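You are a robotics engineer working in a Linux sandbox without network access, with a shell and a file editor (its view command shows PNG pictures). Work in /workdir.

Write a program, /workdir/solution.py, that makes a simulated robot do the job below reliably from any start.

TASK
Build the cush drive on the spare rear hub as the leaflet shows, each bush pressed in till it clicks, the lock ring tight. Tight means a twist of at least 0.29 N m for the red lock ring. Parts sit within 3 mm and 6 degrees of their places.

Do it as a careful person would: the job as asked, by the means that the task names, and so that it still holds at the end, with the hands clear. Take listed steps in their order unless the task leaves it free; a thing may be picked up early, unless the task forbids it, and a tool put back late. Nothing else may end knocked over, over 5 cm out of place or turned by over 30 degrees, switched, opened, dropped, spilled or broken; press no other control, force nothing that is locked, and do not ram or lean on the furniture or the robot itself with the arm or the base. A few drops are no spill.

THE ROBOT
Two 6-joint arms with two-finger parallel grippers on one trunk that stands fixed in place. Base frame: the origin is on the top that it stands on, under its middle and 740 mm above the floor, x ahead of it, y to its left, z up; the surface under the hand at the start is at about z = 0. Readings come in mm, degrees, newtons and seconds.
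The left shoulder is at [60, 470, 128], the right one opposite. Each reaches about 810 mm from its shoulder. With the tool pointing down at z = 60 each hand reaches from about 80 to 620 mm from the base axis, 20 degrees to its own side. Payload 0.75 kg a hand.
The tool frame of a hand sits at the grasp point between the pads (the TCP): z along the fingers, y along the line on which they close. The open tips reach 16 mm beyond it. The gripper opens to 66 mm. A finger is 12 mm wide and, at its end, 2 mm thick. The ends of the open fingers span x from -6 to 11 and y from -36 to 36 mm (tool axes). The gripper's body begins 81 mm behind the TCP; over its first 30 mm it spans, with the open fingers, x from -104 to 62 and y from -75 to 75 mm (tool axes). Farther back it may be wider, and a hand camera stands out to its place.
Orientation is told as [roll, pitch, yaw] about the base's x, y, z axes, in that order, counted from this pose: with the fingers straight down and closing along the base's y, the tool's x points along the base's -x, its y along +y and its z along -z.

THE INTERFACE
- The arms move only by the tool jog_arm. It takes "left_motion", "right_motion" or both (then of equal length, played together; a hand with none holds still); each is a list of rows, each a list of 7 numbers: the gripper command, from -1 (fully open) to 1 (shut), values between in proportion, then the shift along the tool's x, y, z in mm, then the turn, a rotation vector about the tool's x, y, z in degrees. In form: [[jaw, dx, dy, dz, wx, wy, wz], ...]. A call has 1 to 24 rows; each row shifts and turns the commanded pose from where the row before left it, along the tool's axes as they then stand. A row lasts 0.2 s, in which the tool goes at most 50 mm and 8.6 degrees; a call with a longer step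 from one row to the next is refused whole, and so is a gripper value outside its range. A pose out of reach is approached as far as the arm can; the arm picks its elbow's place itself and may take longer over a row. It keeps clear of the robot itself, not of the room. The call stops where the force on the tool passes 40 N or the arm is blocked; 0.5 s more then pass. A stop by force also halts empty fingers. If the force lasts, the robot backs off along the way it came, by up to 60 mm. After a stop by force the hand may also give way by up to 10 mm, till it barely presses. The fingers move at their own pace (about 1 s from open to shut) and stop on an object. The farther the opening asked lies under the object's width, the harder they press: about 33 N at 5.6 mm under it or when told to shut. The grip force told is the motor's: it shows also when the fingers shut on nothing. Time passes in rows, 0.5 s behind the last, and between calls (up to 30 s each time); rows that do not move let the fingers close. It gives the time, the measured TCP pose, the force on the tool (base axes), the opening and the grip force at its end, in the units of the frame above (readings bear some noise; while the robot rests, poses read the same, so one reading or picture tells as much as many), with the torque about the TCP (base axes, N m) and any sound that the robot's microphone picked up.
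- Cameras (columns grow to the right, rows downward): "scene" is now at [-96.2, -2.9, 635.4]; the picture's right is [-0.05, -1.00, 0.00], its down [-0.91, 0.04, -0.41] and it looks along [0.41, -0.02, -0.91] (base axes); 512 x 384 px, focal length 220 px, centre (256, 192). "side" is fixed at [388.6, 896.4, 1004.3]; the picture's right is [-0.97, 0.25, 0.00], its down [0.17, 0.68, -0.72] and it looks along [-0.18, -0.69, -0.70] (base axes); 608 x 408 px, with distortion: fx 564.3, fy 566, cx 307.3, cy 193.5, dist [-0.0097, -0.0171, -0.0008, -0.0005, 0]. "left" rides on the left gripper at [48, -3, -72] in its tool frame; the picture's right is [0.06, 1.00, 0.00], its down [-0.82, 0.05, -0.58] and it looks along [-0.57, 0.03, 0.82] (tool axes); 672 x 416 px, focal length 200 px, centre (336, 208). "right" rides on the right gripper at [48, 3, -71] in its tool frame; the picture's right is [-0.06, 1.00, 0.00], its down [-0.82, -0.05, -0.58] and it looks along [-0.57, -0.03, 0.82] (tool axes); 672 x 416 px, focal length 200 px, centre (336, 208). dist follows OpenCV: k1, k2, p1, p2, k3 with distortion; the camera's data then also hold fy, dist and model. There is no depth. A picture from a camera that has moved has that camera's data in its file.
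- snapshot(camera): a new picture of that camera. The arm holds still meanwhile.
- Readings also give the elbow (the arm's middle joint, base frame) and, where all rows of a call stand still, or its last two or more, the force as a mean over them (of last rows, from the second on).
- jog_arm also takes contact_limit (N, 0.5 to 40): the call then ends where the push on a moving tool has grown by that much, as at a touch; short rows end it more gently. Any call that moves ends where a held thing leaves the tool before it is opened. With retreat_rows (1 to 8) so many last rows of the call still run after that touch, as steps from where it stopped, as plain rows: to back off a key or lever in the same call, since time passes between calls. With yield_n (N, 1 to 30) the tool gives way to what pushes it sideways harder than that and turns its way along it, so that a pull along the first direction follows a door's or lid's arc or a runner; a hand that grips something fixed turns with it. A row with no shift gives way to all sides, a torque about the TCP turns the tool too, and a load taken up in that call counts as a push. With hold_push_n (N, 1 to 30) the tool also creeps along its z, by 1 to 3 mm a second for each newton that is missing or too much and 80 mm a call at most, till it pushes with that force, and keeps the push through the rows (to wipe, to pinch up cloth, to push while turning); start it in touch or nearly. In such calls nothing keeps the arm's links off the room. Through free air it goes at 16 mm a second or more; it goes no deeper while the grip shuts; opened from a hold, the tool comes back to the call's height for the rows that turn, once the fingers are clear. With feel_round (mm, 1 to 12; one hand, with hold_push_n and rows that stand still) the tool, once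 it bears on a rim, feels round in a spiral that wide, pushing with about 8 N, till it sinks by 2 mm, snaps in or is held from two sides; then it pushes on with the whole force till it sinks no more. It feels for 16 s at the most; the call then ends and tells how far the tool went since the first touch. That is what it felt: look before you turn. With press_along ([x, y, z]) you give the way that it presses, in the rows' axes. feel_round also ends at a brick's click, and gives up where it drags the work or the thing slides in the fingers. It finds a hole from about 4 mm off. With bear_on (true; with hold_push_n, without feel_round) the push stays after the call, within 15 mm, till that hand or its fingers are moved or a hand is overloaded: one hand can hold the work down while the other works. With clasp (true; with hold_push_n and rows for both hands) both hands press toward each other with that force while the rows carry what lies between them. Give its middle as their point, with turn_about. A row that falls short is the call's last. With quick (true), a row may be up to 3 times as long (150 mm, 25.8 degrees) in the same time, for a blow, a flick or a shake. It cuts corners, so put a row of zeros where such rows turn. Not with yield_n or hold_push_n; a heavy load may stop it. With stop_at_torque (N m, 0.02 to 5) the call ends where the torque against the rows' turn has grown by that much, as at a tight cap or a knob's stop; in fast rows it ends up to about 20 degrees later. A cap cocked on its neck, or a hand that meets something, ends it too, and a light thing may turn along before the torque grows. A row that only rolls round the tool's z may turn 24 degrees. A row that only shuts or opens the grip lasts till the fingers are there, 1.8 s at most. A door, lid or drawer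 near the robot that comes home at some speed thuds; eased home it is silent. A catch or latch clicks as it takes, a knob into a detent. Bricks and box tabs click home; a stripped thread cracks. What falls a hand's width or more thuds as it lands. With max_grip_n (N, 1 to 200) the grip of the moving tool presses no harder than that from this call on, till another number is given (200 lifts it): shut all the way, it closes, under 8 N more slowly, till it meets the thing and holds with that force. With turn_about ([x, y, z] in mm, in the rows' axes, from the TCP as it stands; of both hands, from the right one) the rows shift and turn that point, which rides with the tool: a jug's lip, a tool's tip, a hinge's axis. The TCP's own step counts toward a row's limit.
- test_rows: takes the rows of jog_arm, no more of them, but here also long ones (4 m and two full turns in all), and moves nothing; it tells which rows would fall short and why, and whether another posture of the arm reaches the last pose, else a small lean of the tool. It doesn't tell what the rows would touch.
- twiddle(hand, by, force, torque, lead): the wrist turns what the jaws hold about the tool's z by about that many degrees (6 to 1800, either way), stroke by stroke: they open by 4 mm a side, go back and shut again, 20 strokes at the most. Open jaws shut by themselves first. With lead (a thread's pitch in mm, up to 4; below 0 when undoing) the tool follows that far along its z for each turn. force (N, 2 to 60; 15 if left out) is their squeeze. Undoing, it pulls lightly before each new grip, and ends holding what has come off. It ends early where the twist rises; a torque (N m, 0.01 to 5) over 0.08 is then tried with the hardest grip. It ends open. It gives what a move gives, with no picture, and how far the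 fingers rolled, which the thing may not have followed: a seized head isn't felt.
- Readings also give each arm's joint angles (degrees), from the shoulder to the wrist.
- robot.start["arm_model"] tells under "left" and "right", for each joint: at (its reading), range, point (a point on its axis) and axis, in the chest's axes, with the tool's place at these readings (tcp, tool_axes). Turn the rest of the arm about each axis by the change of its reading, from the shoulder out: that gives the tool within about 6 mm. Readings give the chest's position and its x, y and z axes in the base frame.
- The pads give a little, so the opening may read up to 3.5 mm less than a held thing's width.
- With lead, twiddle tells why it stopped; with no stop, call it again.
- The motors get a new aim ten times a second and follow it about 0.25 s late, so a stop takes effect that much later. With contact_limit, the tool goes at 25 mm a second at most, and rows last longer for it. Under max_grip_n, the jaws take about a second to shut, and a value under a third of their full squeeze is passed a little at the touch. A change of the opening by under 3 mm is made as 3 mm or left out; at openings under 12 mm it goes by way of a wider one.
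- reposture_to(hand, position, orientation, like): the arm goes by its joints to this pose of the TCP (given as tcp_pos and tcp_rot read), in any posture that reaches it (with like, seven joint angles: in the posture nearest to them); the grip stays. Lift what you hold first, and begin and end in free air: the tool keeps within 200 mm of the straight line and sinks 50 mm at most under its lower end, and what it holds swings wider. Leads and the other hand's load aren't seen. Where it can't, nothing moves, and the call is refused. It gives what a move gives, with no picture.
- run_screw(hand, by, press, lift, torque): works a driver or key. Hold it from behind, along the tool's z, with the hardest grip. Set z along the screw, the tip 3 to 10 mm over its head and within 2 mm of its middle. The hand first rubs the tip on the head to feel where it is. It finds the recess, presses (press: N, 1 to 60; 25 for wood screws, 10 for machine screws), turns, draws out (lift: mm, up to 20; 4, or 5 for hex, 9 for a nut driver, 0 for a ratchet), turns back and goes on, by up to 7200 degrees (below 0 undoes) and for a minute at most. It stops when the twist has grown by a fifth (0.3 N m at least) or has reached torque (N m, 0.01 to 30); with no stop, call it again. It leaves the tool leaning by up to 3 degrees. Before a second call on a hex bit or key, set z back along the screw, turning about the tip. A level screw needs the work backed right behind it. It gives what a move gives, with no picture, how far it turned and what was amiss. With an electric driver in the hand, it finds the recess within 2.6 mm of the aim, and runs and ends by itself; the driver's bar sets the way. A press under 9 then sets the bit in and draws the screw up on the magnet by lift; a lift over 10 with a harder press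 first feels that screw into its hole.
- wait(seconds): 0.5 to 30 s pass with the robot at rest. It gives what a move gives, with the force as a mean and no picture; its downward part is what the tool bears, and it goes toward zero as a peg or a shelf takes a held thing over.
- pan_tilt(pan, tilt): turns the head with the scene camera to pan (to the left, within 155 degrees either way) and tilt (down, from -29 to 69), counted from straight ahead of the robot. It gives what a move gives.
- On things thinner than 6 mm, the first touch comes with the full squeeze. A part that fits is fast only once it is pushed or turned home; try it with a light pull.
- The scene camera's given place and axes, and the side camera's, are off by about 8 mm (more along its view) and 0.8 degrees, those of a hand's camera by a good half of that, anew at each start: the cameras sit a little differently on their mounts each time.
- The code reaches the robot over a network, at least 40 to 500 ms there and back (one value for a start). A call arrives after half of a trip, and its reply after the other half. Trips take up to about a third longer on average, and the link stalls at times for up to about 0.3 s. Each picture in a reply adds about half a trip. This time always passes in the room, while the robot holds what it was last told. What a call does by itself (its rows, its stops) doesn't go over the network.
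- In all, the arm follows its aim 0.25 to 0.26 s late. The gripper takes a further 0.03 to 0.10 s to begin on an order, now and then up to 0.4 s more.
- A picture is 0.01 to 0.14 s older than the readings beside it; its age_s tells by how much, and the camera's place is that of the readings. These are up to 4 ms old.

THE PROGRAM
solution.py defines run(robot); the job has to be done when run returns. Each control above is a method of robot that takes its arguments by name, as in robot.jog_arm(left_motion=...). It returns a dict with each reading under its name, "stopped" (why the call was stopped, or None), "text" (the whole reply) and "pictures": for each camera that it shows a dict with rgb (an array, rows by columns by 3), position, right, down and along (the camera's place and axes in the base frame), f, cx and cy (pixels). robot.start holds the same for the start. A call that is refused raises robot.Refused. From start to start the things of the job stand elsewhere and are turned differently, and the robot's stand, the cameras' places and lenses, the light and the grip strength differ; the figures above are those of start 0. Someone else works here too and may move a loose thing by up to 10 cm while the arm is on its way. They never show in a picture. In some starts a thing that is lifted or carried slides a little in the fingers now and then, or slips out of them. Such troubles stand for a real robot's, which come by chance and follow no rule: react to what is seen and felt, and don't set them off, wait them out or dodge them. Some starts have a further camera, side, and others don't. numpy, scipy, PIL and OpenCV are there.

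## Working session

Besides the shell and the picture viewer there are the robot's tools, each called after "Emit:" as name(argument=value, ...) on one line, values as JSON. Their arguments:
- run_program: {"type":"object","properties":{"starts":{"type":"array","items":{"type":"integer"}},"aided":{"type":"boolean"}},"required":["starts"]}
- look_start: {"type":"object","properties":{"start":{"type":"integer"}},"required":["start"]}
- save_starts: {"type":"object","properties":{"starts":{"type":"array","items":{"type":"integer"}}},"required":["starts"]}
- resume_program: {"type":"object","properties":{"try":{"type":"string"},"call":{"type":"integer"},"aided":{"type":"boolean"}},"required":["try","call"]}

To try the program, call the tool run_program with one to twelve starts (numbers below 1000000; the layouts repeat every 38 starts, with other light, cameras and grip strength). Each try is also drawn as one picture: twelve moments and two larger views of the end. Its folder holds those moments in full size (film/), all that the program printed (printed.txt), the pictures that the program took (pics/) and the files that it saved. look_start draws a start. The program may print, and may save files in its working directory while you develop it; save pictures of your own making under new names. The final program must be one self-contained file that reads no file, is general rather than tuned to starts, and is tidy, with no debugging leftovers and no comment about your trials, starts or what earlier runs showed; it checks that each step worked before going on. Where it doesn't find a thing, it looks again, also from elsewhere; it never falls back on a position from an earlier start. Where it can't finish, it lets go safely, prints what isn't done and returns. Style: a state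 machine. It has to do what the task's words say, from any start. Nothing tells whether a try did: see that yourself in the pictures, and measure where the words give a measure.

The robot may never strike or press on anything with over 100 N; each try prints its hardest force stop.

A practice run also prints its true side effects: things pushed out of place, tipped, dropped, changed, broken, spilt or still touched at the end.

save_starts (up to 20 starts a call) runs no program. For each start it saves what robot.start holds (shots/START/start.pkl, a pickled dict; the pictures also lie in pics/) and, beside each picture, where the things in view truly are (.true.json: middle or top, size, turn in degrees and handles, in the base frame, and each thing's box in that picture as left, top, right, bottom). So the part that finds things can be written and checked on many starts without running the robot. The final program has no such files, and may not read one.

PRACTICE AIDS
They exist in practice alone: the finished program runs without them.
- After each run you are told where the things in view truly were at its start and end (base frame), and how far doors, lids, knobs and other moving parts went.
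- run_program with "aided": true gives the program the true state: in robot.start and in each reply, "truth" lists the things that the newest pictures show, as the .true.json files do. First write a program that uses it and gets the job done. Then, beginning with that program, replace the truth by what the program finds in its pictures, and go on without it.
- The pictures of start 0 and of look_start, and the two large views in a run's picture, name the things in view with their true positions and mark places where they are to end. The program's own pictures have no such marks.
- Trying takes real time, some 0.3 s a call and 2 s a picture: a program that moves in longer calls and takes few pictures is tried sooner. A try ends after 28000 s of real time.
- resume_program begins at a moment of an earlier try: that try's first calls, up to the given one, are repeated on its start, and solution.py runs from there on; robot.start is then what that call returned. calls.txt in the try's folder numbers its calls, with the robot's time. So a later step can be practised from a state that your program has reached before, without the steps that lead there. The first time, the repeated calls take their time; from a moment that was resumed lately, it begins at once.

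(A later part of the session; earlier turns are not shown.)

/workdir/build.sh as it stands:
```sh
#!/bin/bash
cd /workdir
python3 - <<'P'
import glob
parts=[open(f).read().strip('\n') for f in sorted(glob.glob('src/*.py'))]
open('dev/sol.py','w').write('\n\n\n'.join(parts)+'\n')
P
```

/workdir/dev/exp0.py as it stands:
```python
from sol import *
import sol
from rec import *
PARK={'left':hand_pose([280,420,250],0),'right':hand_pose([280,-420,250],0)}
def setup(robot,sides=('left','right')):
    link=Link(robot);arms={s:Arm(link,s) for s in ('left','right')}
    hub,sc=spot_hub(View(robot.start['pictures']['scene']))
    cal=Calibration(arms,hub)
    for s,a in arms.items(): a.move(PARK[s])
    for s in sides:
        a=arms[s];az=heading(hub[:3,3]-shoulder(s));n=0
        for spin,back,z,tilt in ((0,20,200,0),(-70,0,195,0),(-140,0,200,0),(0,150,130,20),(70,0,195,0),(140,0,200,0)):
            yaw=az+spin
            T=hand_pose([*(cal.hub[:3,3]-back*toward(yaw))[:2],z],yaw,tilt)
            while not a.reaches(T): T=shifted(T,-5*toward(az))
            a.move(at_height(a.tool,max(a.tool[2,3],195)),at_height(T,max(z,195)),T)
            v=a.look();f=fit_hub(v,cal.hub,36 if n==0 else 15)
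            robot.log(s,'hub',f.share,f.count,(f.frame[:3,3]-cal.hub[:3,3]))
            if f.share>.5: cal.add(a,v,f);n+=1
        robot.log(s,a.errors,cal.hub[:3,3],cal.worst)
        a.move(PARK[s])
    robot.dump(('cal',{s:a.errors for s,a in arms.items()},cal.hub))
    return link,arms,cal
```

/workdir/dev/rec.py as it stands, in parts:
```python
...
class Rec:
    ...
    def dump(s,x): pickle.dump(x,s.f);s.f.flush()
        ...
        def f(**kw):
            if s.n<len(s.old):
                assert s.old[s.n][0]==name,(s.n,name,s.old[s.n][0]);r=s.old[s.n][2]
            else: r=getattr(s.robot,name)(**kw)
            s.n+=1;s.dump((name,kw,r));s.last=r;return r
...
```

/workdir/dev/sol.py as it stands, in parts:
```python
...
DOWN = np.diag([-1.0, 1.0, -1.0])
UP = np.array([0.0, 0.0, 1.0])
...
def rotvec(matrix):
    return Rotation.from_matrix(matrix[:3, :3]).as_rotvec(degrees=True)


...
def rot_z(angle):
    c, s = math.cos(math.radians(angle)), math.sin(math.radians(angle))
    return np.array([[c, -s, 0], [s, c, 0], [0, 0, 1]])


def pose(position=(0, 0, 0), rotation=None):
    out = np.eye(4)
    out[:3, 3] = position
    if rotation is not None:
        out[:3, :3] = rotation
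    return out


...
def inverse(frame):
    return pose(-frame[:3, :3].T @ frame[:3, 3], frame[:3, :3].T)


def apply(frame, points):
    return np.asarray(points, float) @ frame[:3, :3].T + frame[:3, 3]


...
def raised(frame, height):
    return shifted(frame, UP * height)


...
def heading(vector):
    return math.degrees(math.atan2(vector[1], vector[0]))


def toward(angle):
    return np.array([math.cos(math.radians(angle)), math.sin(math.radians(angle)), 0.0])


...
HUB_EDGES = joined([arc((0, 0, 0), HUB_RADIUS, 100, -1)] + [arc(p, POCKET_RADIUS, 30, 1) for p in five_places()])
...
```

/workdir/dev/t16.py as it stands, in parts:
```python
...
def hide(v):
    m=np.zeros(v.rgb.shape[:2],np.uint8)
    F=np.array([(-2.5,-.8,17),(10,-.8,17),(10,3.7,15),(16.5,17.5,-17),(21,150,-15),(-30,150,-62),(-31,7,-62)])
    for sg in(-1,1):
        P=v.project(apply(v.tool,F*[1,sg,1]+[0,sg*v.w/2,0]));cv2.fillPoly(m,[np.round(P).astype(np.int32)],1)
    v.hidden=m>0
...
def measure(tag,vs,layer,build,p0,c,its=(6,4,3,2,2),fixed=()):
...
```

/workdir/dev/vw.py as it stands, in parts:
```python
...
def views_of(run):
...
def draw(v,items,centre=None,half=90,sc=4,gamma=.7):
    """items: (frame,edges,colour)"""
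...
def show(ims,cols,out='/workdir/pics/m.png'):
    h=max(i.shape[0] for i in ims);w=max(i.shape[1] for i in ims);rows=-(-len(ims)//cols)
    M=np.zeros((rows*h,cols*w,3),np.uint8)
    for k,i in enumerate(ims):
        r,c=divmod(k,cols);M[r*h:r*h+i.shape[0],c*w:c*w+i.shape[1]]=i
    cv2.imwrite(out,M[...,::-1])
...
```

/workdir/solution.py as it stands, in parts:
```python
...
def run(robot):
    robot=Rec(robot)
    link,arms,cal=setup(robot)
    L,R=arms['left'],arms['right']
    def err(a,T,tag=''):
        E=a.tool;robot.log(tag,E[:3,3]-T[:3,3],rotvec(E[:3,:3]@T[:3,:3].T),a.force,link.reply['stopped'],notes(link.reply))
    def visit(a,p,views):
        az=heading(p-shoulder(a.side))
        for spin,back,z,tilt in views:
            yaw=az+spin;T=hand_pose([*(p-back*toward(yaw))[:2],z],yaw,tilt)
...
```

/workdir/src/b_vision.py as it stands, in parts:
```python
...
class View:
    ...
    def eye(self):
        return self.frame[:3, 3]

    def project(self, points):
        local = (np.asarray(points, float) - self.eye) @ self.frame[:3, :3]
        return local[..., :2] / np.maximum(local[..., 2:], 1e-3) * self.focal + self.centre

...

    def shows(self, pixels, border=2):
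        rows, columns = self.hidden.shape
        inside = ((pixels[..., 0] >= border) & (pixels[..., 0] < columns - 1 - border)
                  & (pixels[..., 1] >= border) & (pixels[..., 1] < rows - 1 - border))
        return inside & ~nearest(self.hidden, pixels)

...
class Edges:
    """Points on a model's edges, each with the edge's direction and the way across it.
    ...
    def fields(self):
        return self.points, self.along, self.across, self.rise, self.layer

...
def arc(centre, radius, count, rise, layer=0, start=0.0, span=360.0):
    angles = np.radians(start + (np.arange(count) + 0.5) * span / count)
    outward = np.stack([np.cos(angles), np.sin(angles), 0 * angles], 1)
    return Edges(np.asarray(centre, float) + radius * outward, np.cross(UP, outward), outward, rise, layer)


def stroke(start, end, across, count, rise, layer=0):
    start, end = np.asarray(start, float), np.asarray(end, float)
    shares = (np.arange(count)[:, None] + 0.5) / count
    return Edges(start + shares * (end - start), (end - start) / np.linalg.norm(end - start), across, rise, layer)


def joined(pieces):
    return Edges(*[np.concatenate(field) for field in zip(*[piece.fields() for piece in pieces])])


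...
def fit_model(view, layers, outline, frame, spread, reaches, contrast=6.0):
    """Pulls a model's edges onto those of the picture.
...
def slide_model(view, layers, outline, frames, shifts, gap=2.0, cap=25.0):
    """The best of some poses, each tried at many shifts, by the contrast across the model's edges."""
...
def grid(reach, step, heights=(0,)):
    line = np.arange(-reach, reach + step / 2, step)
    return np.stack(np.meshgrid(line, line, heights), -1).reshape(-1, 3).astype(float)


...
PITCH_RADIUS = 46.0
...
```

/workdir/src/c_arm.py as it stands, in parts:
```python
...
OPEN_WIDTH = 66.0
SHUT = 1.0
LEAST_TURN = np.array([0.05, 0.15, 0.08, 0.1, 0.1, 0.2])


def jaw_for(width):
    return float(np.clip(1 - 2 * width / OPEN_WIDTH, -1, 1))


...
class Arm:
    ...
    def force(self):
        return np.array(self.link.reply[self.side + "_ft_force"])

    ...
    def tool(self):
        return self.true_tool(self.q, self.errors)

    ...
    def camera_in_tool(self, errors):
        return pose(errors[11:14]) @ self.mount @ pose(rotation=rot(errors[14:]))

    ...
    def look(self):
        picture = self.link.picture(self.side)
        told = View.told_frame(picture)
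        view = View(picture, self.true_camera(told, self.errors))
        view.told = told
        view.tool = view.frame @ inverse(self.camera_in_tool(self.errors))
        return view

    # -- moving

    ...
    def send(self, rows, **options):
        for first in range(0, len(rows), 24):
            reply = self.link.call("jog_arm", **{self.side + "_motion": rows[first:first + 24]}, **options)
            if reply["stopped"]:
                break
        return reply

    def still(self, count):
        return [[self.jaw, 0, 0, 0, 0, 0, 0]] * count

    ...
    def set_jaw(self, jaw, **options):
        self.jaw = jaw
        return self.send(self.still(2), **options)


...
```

View /workdir/pics/m.png

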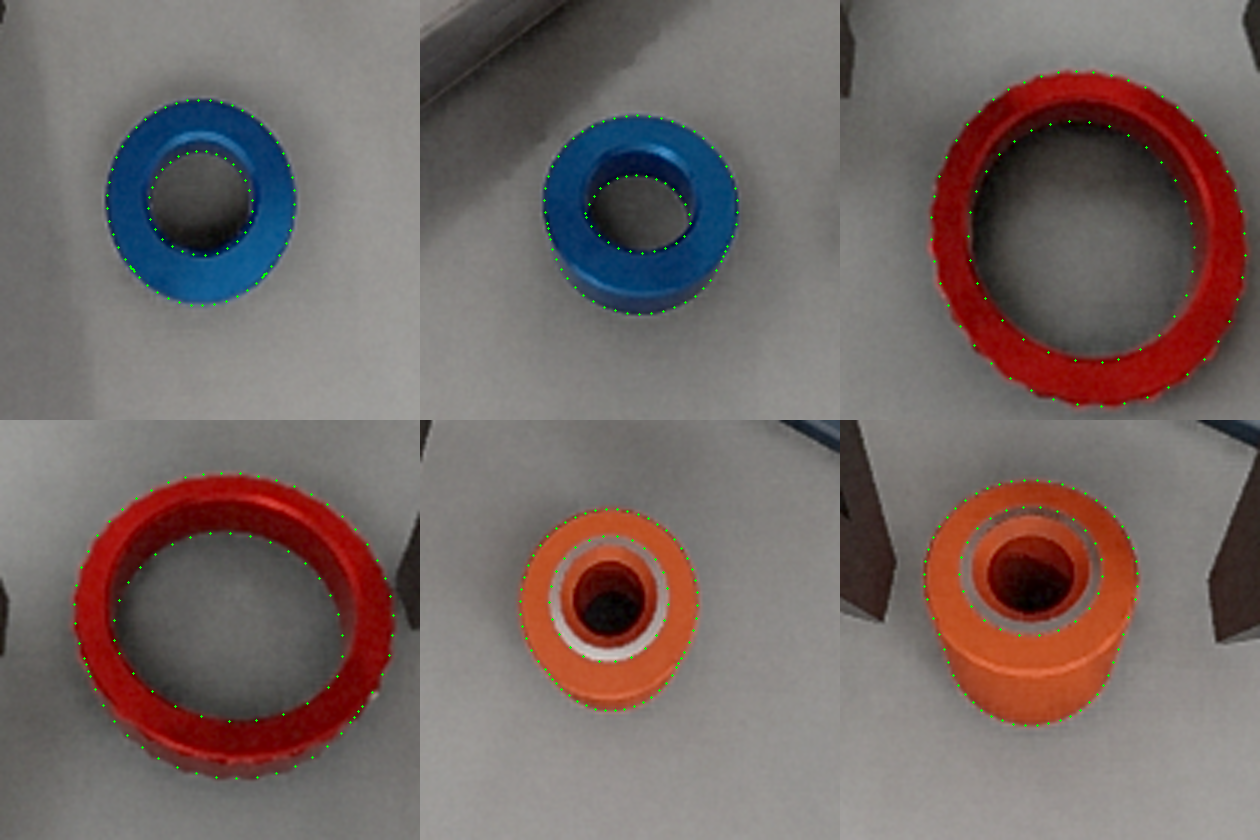

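View /workdir/pics/a.png

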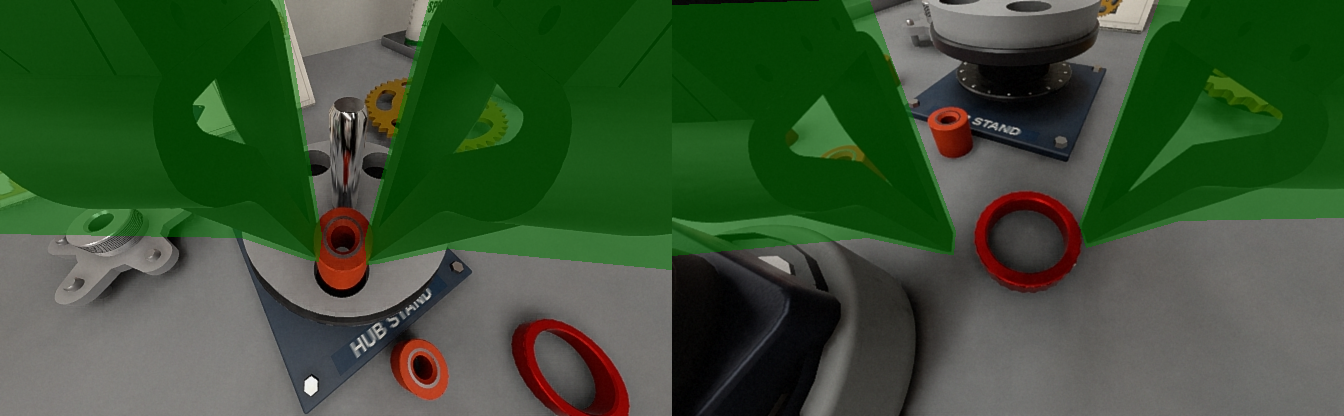

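```bash
cd /workdir && python3 - <<'E'
s=open('solution.py').read()
s=s.replace("robot=Rec(robot)","robot=Rec(robot,('009',106))")
s+='''    for dz in (4,0,-4,-8,-12,-16,-20,-24,-28,-32,-36):
        U=raised(T,dz)
        r=L.send([[L.jaw,0,0,4 if dz<4 else 6,0,0,0]]+L.still(2));err(L,T,'in %d w%.1f'%(dz,L.width))
        if r['stopped'] or L.force[2]>30: break
    L.look();robot.log([t for t in robot.last['truth'] if 'bush' in t['name'] and t['centre'][2]>30])
    r=L.send([[L.jaw,0,0,-12,0,0,0]]);err(L,T,'back')
    L.set_jaw(jaw_for(42));err(L,T,'open')
    L.look();robot.log([t for t in robot.last['truth'] if 'bush' in t['name'] and t['centre'][2]>30])
    r=L.send([[L.jaw,0,0,-40,0,0,0]]);err(L,T,'back')
    L.look()
    robot.dump(('cal',{s:a.errors for s,a in arms.items()},cal.hub))
'''
open('solution.py','w').write(s)
E
```

```text
(no output)
```

Emit:
resume_program(try="009_start24", call=106, aided=true)

```text
start 24: the program ran to its end; ended at 189 s after 14 calls; force stops 0; side effects: none; picture: runs/010_start24/film.png
truly, at the start (base frame, mm): blue inner spacer middle [323.0, 353.0, 6.0], turned 27.0 degrees; five-pin drive flange middle [379.0, 153.0, 24.0], turned 116.0 degrees; quick-change sprocket middle [354.0, -251.0, 23.0], turned -90.0 degrees; black axle collar middle [440.0, -24.0, 10.0], turned 146.0 degrees; orange cush bush middle [158.0, 11.0, 14.0], turned 116.0 degrees; orange cush bush middle [230.0, 144.0, 14.0], turned 137.0 degrees; orange cush bush middle [66.0, 111.0, 14.0], turned 143.0 degrees; orange cush bush middle [94.0, 51.0, 14.0], turned -37.0 degrees; orange cush bush middle [110.0, 164.0, 14.0], turned 68.0 degrees; red lock ring middle [94.0, -73.0, 7.0], turned -46.0 degrees; awning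 hub grease tin middle [477.0, -506.0, 34.0], turned -94.0 degrees; steel drip pan middle [422.0, -497.0, 10.0], turned -94.0 degrees; awning contact spray can middle [597.0, -509.0, 107.0], turned -94.0 degrees; black sprocket rest middle [354.0, -251.0, 10.0], turned -100.0 degrees; cush drive leaflet middle [613.0, 71.0, 133.0], turned -93.0 degrees; steel drip pan middle [489.0, 461.0, 10.0], turned -94.0 degrees
truly, at the end (base frame, mm): blue inner spacer middle [323.0, 353.0, 6.0], turned 27.0 degrees; five-pin drive flange middle [379.0, 153.0, 24.0], turned 116.0 degrees; quick-change sprocket middle [354.0, -251.0, 23.0], turned -90.0 degrees; black axle collar middle [440.0, -24.0, 10.0], turned 146.0 degrees; orange cush bush middle [158.0, 11.0, 14.0], turned 116.0 degrees; orange cush bush middle [224.0, 28.0, 86.0], turned 165.0 degrees; orange cush bush middle [66.0, 111.0, 14.0], turned 143.0 degrees; orange cush bush middle [94.0, 51.0, 14.0], turned -37.0 degrees; orange cush bush middle [110.0, 164.0, 14.0], turned 68.0 degrees; red lock ring middle [94.0, -73.0, 7.0], turned -46.0 degrees; steel drip pan middle [422.0, -497.0, 10.0], turned -94.0 degrees; black sprocket rest middle [354.0, -251.0, 10.0], turned -100.0 degrees; awning hub grease tin middle [477.0, -506.0, 34.0], turned -94.0 degrees; awning contact spray can middle [597.0, -509.0, 107.0], turned -94.0 degrees; cush drive leaflet middle [613.0, 71.0, 133.0], turned -93.0 degrees
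```

```bash
cd /workdir && tail -18 $(ls -d runs/* | tail -1)/log.txt; ls $(ls -d runs/* | tail -1)/pics | grep png | tail -4
```

```text
[97] grip 22.4 33.1 
[99] up [ 1.78  1.06 -1.83] [0.22 0.18 0.01] [ 0.3 -1.3 -5. ] None 
[103] over [ 1.37 -1.99  1.49] [ 0.04 -0.13  0.29] [ 0.  -0.8  1.8] None 
[104] over [ 0.59 -0.61 -0.09] [-0.04 -0.11  0.11] [ 0.4 -0.6  2.8] None 
[105] over [-0.19  0.08 -2.19] [-0.05 -0.13 -0.06] [ 0.3 -1.2  1.9] None 
[107] in 4 w22.4 [-0.96 -0.52  1.51] [-0.04 -0.14 -0.01] [ 1.  -1.   2.5] None 
[108] in 0 w22.4 [-0.94 -0.62 -0.39] [-0.03 -0.14  0.01] [ 0.5 -2.2 10.9] None 
[109] in -4 w22.8 [-0.93 -0.72 -0.38] [-0.17 -0.16  0.12] [-0.7 -1.3 16.1] None 
[110] in -8 w22.8 [-1.   -0.81 -0.67] [-0.65 -0.32  0.05] [ 0.3 -0.9 18.4] None 
[111] in -12 w22.8 [-0.87 -1.39 -0.77] [-1.04 -0.54  0.07] [-1.4  0.1 21.5] None 
[112] in -16 w22.8 [-0.85 -1.38 -0.85] [-1.32 -0.59 -0.01] [-3.1  4.2 18.4] None 
[113] in -20 w22.8 [-0.56 -0.89 -1.54] [-1.27 -0.51 -0.11] [-2.7  3.1 28.3] None 
[114] in -24 w22.8 [-1.06 -0.1  -3.03] [-1.35 -0.46 -0.09] [-3.5  5.8 32.5] None 
[115] [{'name': 'orange cush bush', 'centre': [227.0, 23.0, 90.0], 'size': [30.0, 30.0, 27.0], 'yaw': 162.0, 'tilt': 7, 'foot_top_z': [74.0, 106.0]}]
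[116] back [-0.87 -0.4  -2.94] [-1.07 -0.41 -0.1 ] [-3.5  8.8 11.8] None 
[117] open [ -0.6    0.07 -13.67] [ 0.22  0.02 -0.09] [ 0.6 -0.5  2.3] None 
[118] [{'name': 'orange cush bush', 'centre': [224.0, 28.0, 86.0], 'size': [30.0, 30.0, 27.0], 'yaw': 165.0, 'tilt': 32, 'foot_top_z': [63.0, 108.0]}]
[119] back [-1.79  0.53 10.37] [ 1.77  0.56 -0.23] [ 0.1  2.8 -3. ] None 
131_left.png
142_left.png
145_left.png
147_left.png
```

```bash
cd /workdir && export OMP_NUM_THREADS=1 && cat > dev/t17.py <<'E'
from vw import *
V,hub,C=views_of('010')
ims=[draw(V[n],[(hub,HUB_EDGES,(0,255,0))],apply(V[n].tool,[4,0,22]),75,4) for n in (100,106,115,118)]
show(ims,2)
E
cd dev; python3 t17.py
```

```text
(no output)
```

View /workdir/pics/m.png

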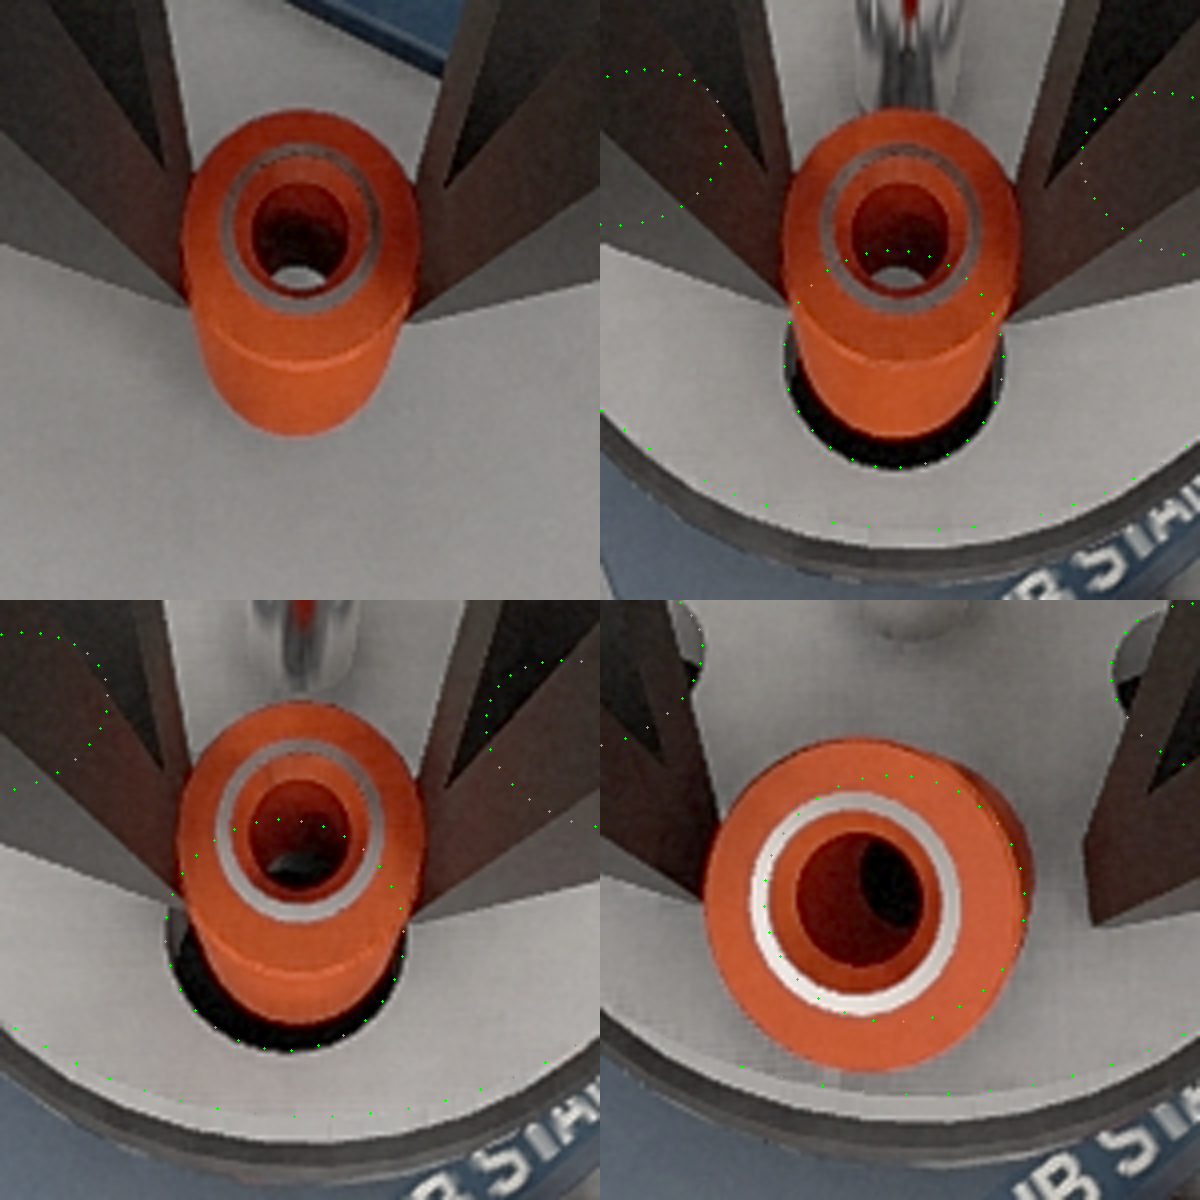

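```bash
cd /workdir && export OMP_NUM_THREADS=1 && cat > src/b_x_parts.py <<'E'
# ---------------------------------------------------------------- the parts
# A part's frame lies in the middle of its underside, z up. Edges point out of the material.

def silhouette(edges, eye, bottom, top):
    """The outline of a prism: its lower edge where the wall faces the eye, else its upper one."""
    facing = ((eye - edges.points) * edges.across).sum(axis=1) > 0
    points = np.column_stack([edges.points[:, :2], np.where(facing, bottom, top)])
    return Edges(points, *edges.fields()[1:])


def hole(centre, radius, count, start=0.0, span=360.0):
    edges = arc(centre, radius, count, -1, 0, start, span)
    edges.across = -edges.across
    return edges


def turned(edges, angle):
    turn = rot_z(angle).T
    return Edges(edges.points @ turn, edges.along @ turn, edges.across @ turn, edges.rise, edges.layer)


def fivefold(edges):
    return joined([turned(edges, 72 * k) for k in range(5)])


def sight_radius(points, eye, height):
    """How far from the axis the lines of sight to some points pass a given height."""
    crossing = eye + (points - eye) * ((height - eye[2]) / (points[:, 2:] - eye[2]))
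    return np.hypot(crossing[:, 0], crossing[:, 1])


class Kind:
    """A kind of part: its size, and the mix of red, green and blue in which it stands out."""

    period = None

    def __init__(self, name, radius, height, tint):
        self.name, self.radius, self.height, self.tint = name, radius, height, np.float32(tint)

    def layers(self, view):
        return [view.colour @ self.tint]


class Tube(Kind):
    def __init__(self, name, radius, height, tint, bore):
        super().__init__(name, radius, height, tint)
        self.bore = bore

    def outline(self, eye):
        pieces = [silhouette(arc((0, 0, 0), self.radius, 48, -1), eye, 0, self.height), self.inner_outline(eye)]
        half = math.degrees(math.acos(min(1.0, self.radius / max(math.hypot(eye[0], eye[1]), 1e-6))))
        if half > 25:
            for outward in (toward(heading(eye) + half), toward(heading(eye) - half)):
                foot = outward * self.radius
                pieces.append(stroke(foot, foot + UP * self.height, outward, int(self.height / 5), -1))
        return joined(pieces)

    def inner_outline(self, eye):
        edges = silhouette(hole((0, 0, 0), self.bore, 32), eye, 0, self.height)
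        widest = np.maximum(*[sight_radius(edges.points, eye, height) for height in (0, self.height)])
        return edges[widest < self.bore + 0.01]


class Bush(Tube):
    def inner_outline(self, eye):
        return hole((0, 0, self.height), self.bore, 24)


class Flange(Kind):
    period = 72
    PLATE_BOTTOM, PLATE_TOP, BOSS_RADIUS = 17.0, 25.0, 21.3
    STAR = fivefold(joined([arc((PITCH_RADIUS, 0, 0), 13, 14, -1, 0, -90, 180), arc((0, 0, 0), 33, 3, -1, 0, 27, 18),
                            stroke((32, 13, 0), (46, 13, 0), (0, 1, 0), 5, -1),
                            stroke((32, -13, 0), (46, -13, 0), (0, -1, 0), 5, -1)]))

    def outline(self, eye):
        star = silhouette(self.STAR, eye, self.PLATE_TOP, self.PLATE_TOP)
        star = star[sight_radius(star.points, eye, self.height) > self.BOSS_RADIUS + 1]
        return star + arc((0, 0, self.height), self.BOSS_RADIUS, 30, 0) + hole((0, 0, self.height), 9.3, 16)


class Sprocket(Kind):
    period = 72
    SLOT_RADIUS, SLOT_HALF_WIDTH, SLOT_HALF_ANGLE = 74.0, 12.0, 18.5
    HOLES = hole((0, 0, 0), 22, 40) + fivefold(joined([
        hole((PITCH_RADIUS, 0, 0), 5, 10),
        arc((0, 0, 0), SLOT_RADIUS - SLOT_HALF_WIDTH, 10, -1, 0, 36 - SLOT_HALF_ANGLE, 2 * SLOT_HALF_ANGLE),
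        hole((0, 0, 0), SLOT_RADIUS + SLOT_HALF_WIDTH, 12, 36 - SLOT_HALF_ANGLE, 2 * SLOT_HALF_ANGLE),
        hole(SLOT_RADIUS * toward(36 + SLOT_HALF_ANGLE), SLOT_HALF_WIDTH, 10, 36 + SLOT_HALF_ANGLE, 180),
        hole(SLOT_RADIUS * toward(36 - SLOT_HALF_ANGLE), SLOT_HALF_WIDTH, 10, 216 - SLOT_HALF_ANGLE, 180)]))

    def outline(self, eye):
        return silhouette(self.HOLES, eye, 0, self.height)


BUSH = Bush("orange bush", 14.6, 27.0, (1, 0, -1), 9.8)
SPACER = Tube("blue spacer", 15.6, 11.0, (-1, 0, 1), 9.3)
FLANGE = Flange("drive flange", 59.0, 47.0, (1 / 3, 1 / 3, 1 / 3))
SPROCKET = Sprocket("sprocket", 104.0, 6.0, (0.5, 0.5, -1))
RING = Tube("red lock ring", 28.6, 14.0, (1, -1, 0), 22.8)
COLLAR = Tube("black collar", 13.3, 20.0, (-1 / 3, -1 / 3, -1 / 3), 9.2)


def fit_part(view, kind, guess, spread, reaches=(5, 3, 2, 2)):
    return fit_model(view, kind.layers(view), kind.outline, guess, spread, reaches)


def find_standing(view, kind, guess, doubt, turn_doubt=36):
    """A part that stands upright, from a guess that may be `doubt` mm off."""
    turns = np.arange(-turn_doubt, turn_doubt + 1, 4) if kind.period else [0]
    frames = [guess @ pose(rotation=rot_z(turn)) for turn in turns]
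    guess = slide_model(view, kind.layers(view), kind.outline, frames, grid(doubt, 2))[0]
    return fit_part(view, kind, guess, [10, 10, 1.5, 0.4, 0.4, 5 if kind.period else 1e-3])
E
python3 - <<'E'
s=open('src/c_arm.py').read()
s=s.replace('''        view.tool = view.frame @ inverse(self.camera_in_tool(self.errors))
''','''        view.tool = view.frame @ inverse(self.camera_in_tool(self.errors))
        for side in (-1, 1):
            view.hide(apply(view.tool, (FINGER_SHAPE + [0, self.width / 2, 0]) * [1, side, 1]))
''')
s=s.replace("SHUT = 1.0\n","""SHUT = 1.0
FINGER_SHAPE = np.array([(-2.5, -0.5, 17), (10, -0.5, 17), (10, 3.7, 15), (16.5, 17.5, -17), (21, 150, -15),
                         (-30, 150, -62), (-31, 7, -62)])
""")
open('src/c_arm.py','w').write(s)
s=open('src/b_vision.py').read()
s=s.replace('''    def shows(self''','''    def hide(self, points):
        """Marks what lies behind a polygon as not seen."""
        corners = np.clip(np.rint(self.project(points)), -9000, 9000).astype(np.int32)
        self.hidden |= cv2.fillPoly(np.zeros(self.hidden.shape, np.uint8), [corners], 1) > 0

    def shows(self''')
open('src/b_vision.py','w').write(s)
E
./build.sh; cat > dev/t18.py <<'E'
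from vw import *
import time
V,hub,C=views_of('009');ims=[]
for n,kind,c in ((63,FLANGE,(379,153,0)),(66,FLANGE,(379,153,0)),(69,FLANGE,(379,153,0)),(75,SPROCKET,(354,-251,20)),(78,SPROCKET,(354,-251,20))):
    v=V[n];t=time.time();f=find_standing(v,kind,pose(c),20)
    print(n,f.frame[:3,3],round(heading(f.frame[:,0])%72,2),f.share,f.count,time.time()-t)
    ims.append(draw(v,[(f.frame,kind.outline(apply(inverse(f.frame),v.eye)),(0,255,0))],apply(f.frame,[0,0,kind.height/2]),105 if kind is FLANGE else 158,3 if kind is FLANGE else 2))
for n in (98,100,106):
    v=V[n];g=v.tool@pose([4,0,34],DOWN);f=fit_part(v,BUSH,g,[4,1,3,1,5,1e-3],(8,5,3,2))
    r=inverse(v.tool)@f.frame;print(r[:3,3],rotvec(DOWN@r[:3,:3]),f.share)
ims.append(draw(v,[(f.frame,BUSH.outline(apply(inverse(f.frame),v.eye)),(0,255,0))],apply(f.frame,[0,0,14]),52,6))
show(ims,3)
E
cd dev; python3 t18.py
```

```text
63 [387.32 155.56   0.36] 62.13 0.4823529411764706 82 0.17972636222839355
66 [386.99 155.32   0.34] 62.1 0.48314606741573035 86 0.17496848106384277
69 [386.55 157.18  -0.37] 62.28 0.4605263157894737 70 0.14103484153747559
75 [ 360.68 -249.83   22.49] 71.92 0.3794466403162055 96 0.15240883827209473
78 [ 360.89 -251.01   19.83] 0.51 0.3949579831932773 94 0.12425351142883301
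[ 0.83  0.35 36.63] [-0.13  0.18 -0.  ] 0.3275862068965517
[ 0.86  0.18 36.72] [-0.29  0.41 -0.  ] 0.3448275862068966
[ 1.46  0.51 35.97] [-0.23  0.76 -0.  ] 0.3103448275862069
```

View /workdir/pics/m.png

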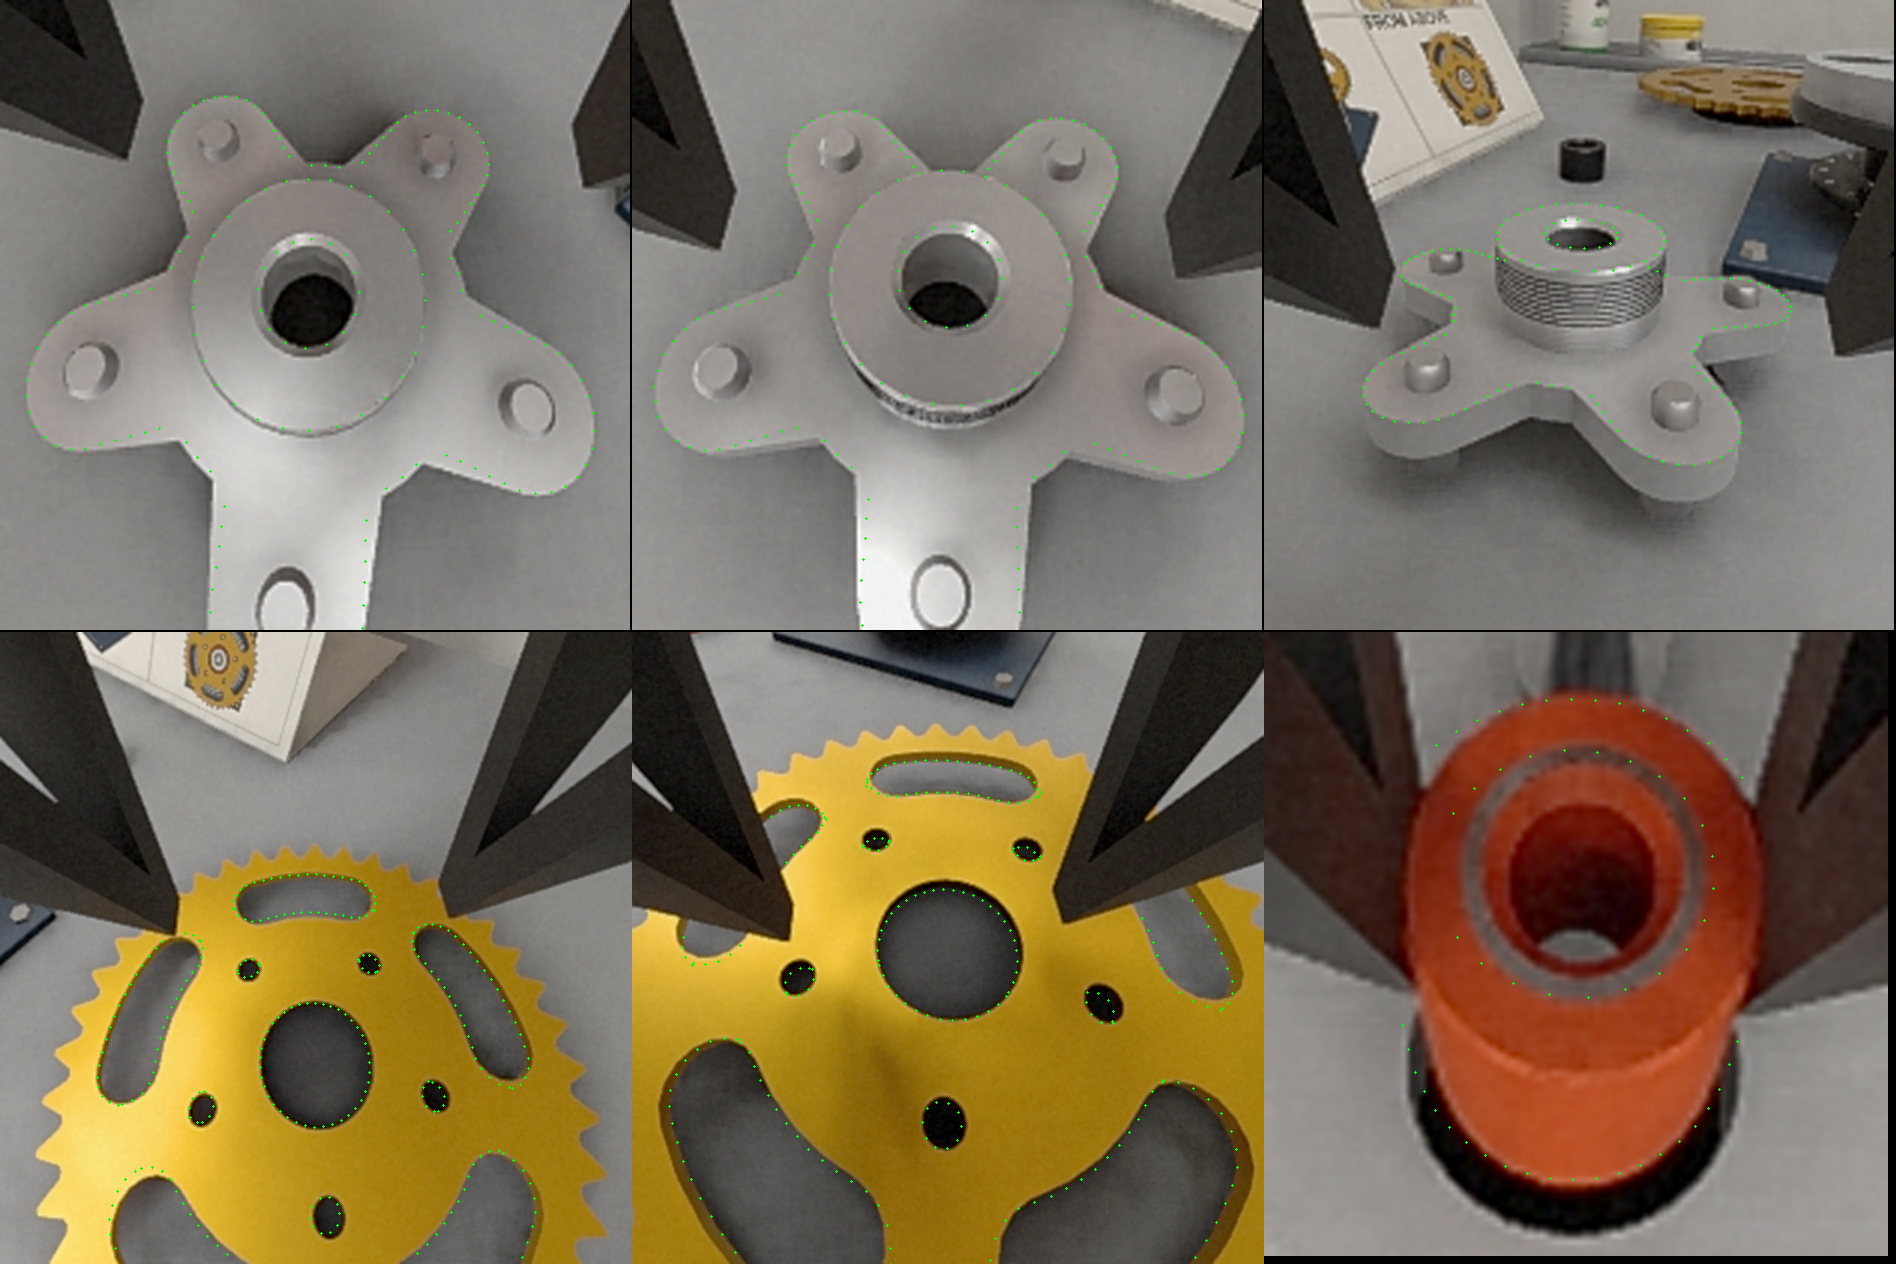

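```bash
cd /workdir && export OMP_NUM_THREADS=1 && cat > dev/t19.py <<'E'
from vw import *
import t16
from t16 import measure
V,hub,C=views_of('009')
def flange(eye,zt,rt,hw,ri,rb,bore,H):
    sl=math.degrees(math.atan2(hw-rt,15));n=toward(90-sl)
    S=fivefold(joined([arc((46,0,0),rt,14,-1,0,-80,160),arc((0,0,0),ri,3,-1,0,29,14),stroke((31,hw,0),(46,rt,0),n,5,-1),stroke((31,-hw,0),(46,-rt,0),n*[1,-1,1],5,-1)]))
    S=silhouette(S,eye,zt,zt);S=S[sight_radius(S.points*[1,1,0]+[0,0,25],eye,47)>23]
    return S+arc((0,0,H),rb,30,0)+hole((0,0,H),bore,16)
def spro(eye,rc,rs,R,hw,ha,z0,th):
    round_=hole((0,0,0),rc,40)+fivefold(hole((46,0,0),rs,12))
    round_=silhouette(round_,eye,z0,z0+th);round_=round_[round_.points[:,2]>z0+1]
    sl=fivefold(joined([arc((0,0,0),R-hw,10,-1,0,36-ha,2*ha),hole((0,0,0),R+hw,12,36-ha,2*ha),hole(R*toward(36+ha),hw,10,36+ha,180),hole(R*toward(36-ha),hw,10,216-ha,180)]))
    return round_+silhouette(sl,eye,z0,z0+th)
measure.half=105;measure.sc=3
ims=measure('flange',[V[63],V[66],V[69]],FLANGE.layers,flange,[25,13,14.5,33,21.3,9.3,47],(387,155.4,62.1),its=(3,3,2,2))
measure.half=158;measure.sc=2
ims+=measure('spro',[V[75],V[78]],SPROCKET.layers,spro,[22,5,74,12,17,20,6],(360.8,-250.5,0.2),its=(4,3,2,2))
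show(ims[1:2]+ims[4:],2)
E
cd dev; python3 t19.py
```

```text
flange [23.67 13.64 15.98 34.1  22.13  8.79 44.65] [[387.5, 155.5, 0.0], [387.4, 155.4, 0.0], [387.1, 155.3, -0.0]] med 0.12 464
spro [22.54  5.1  73.86 12.27 16.82 20.11  5.14] [[360.9, -250.5, 0.4], [360.7, -250.5, 0.4]] med 0.2 358
```

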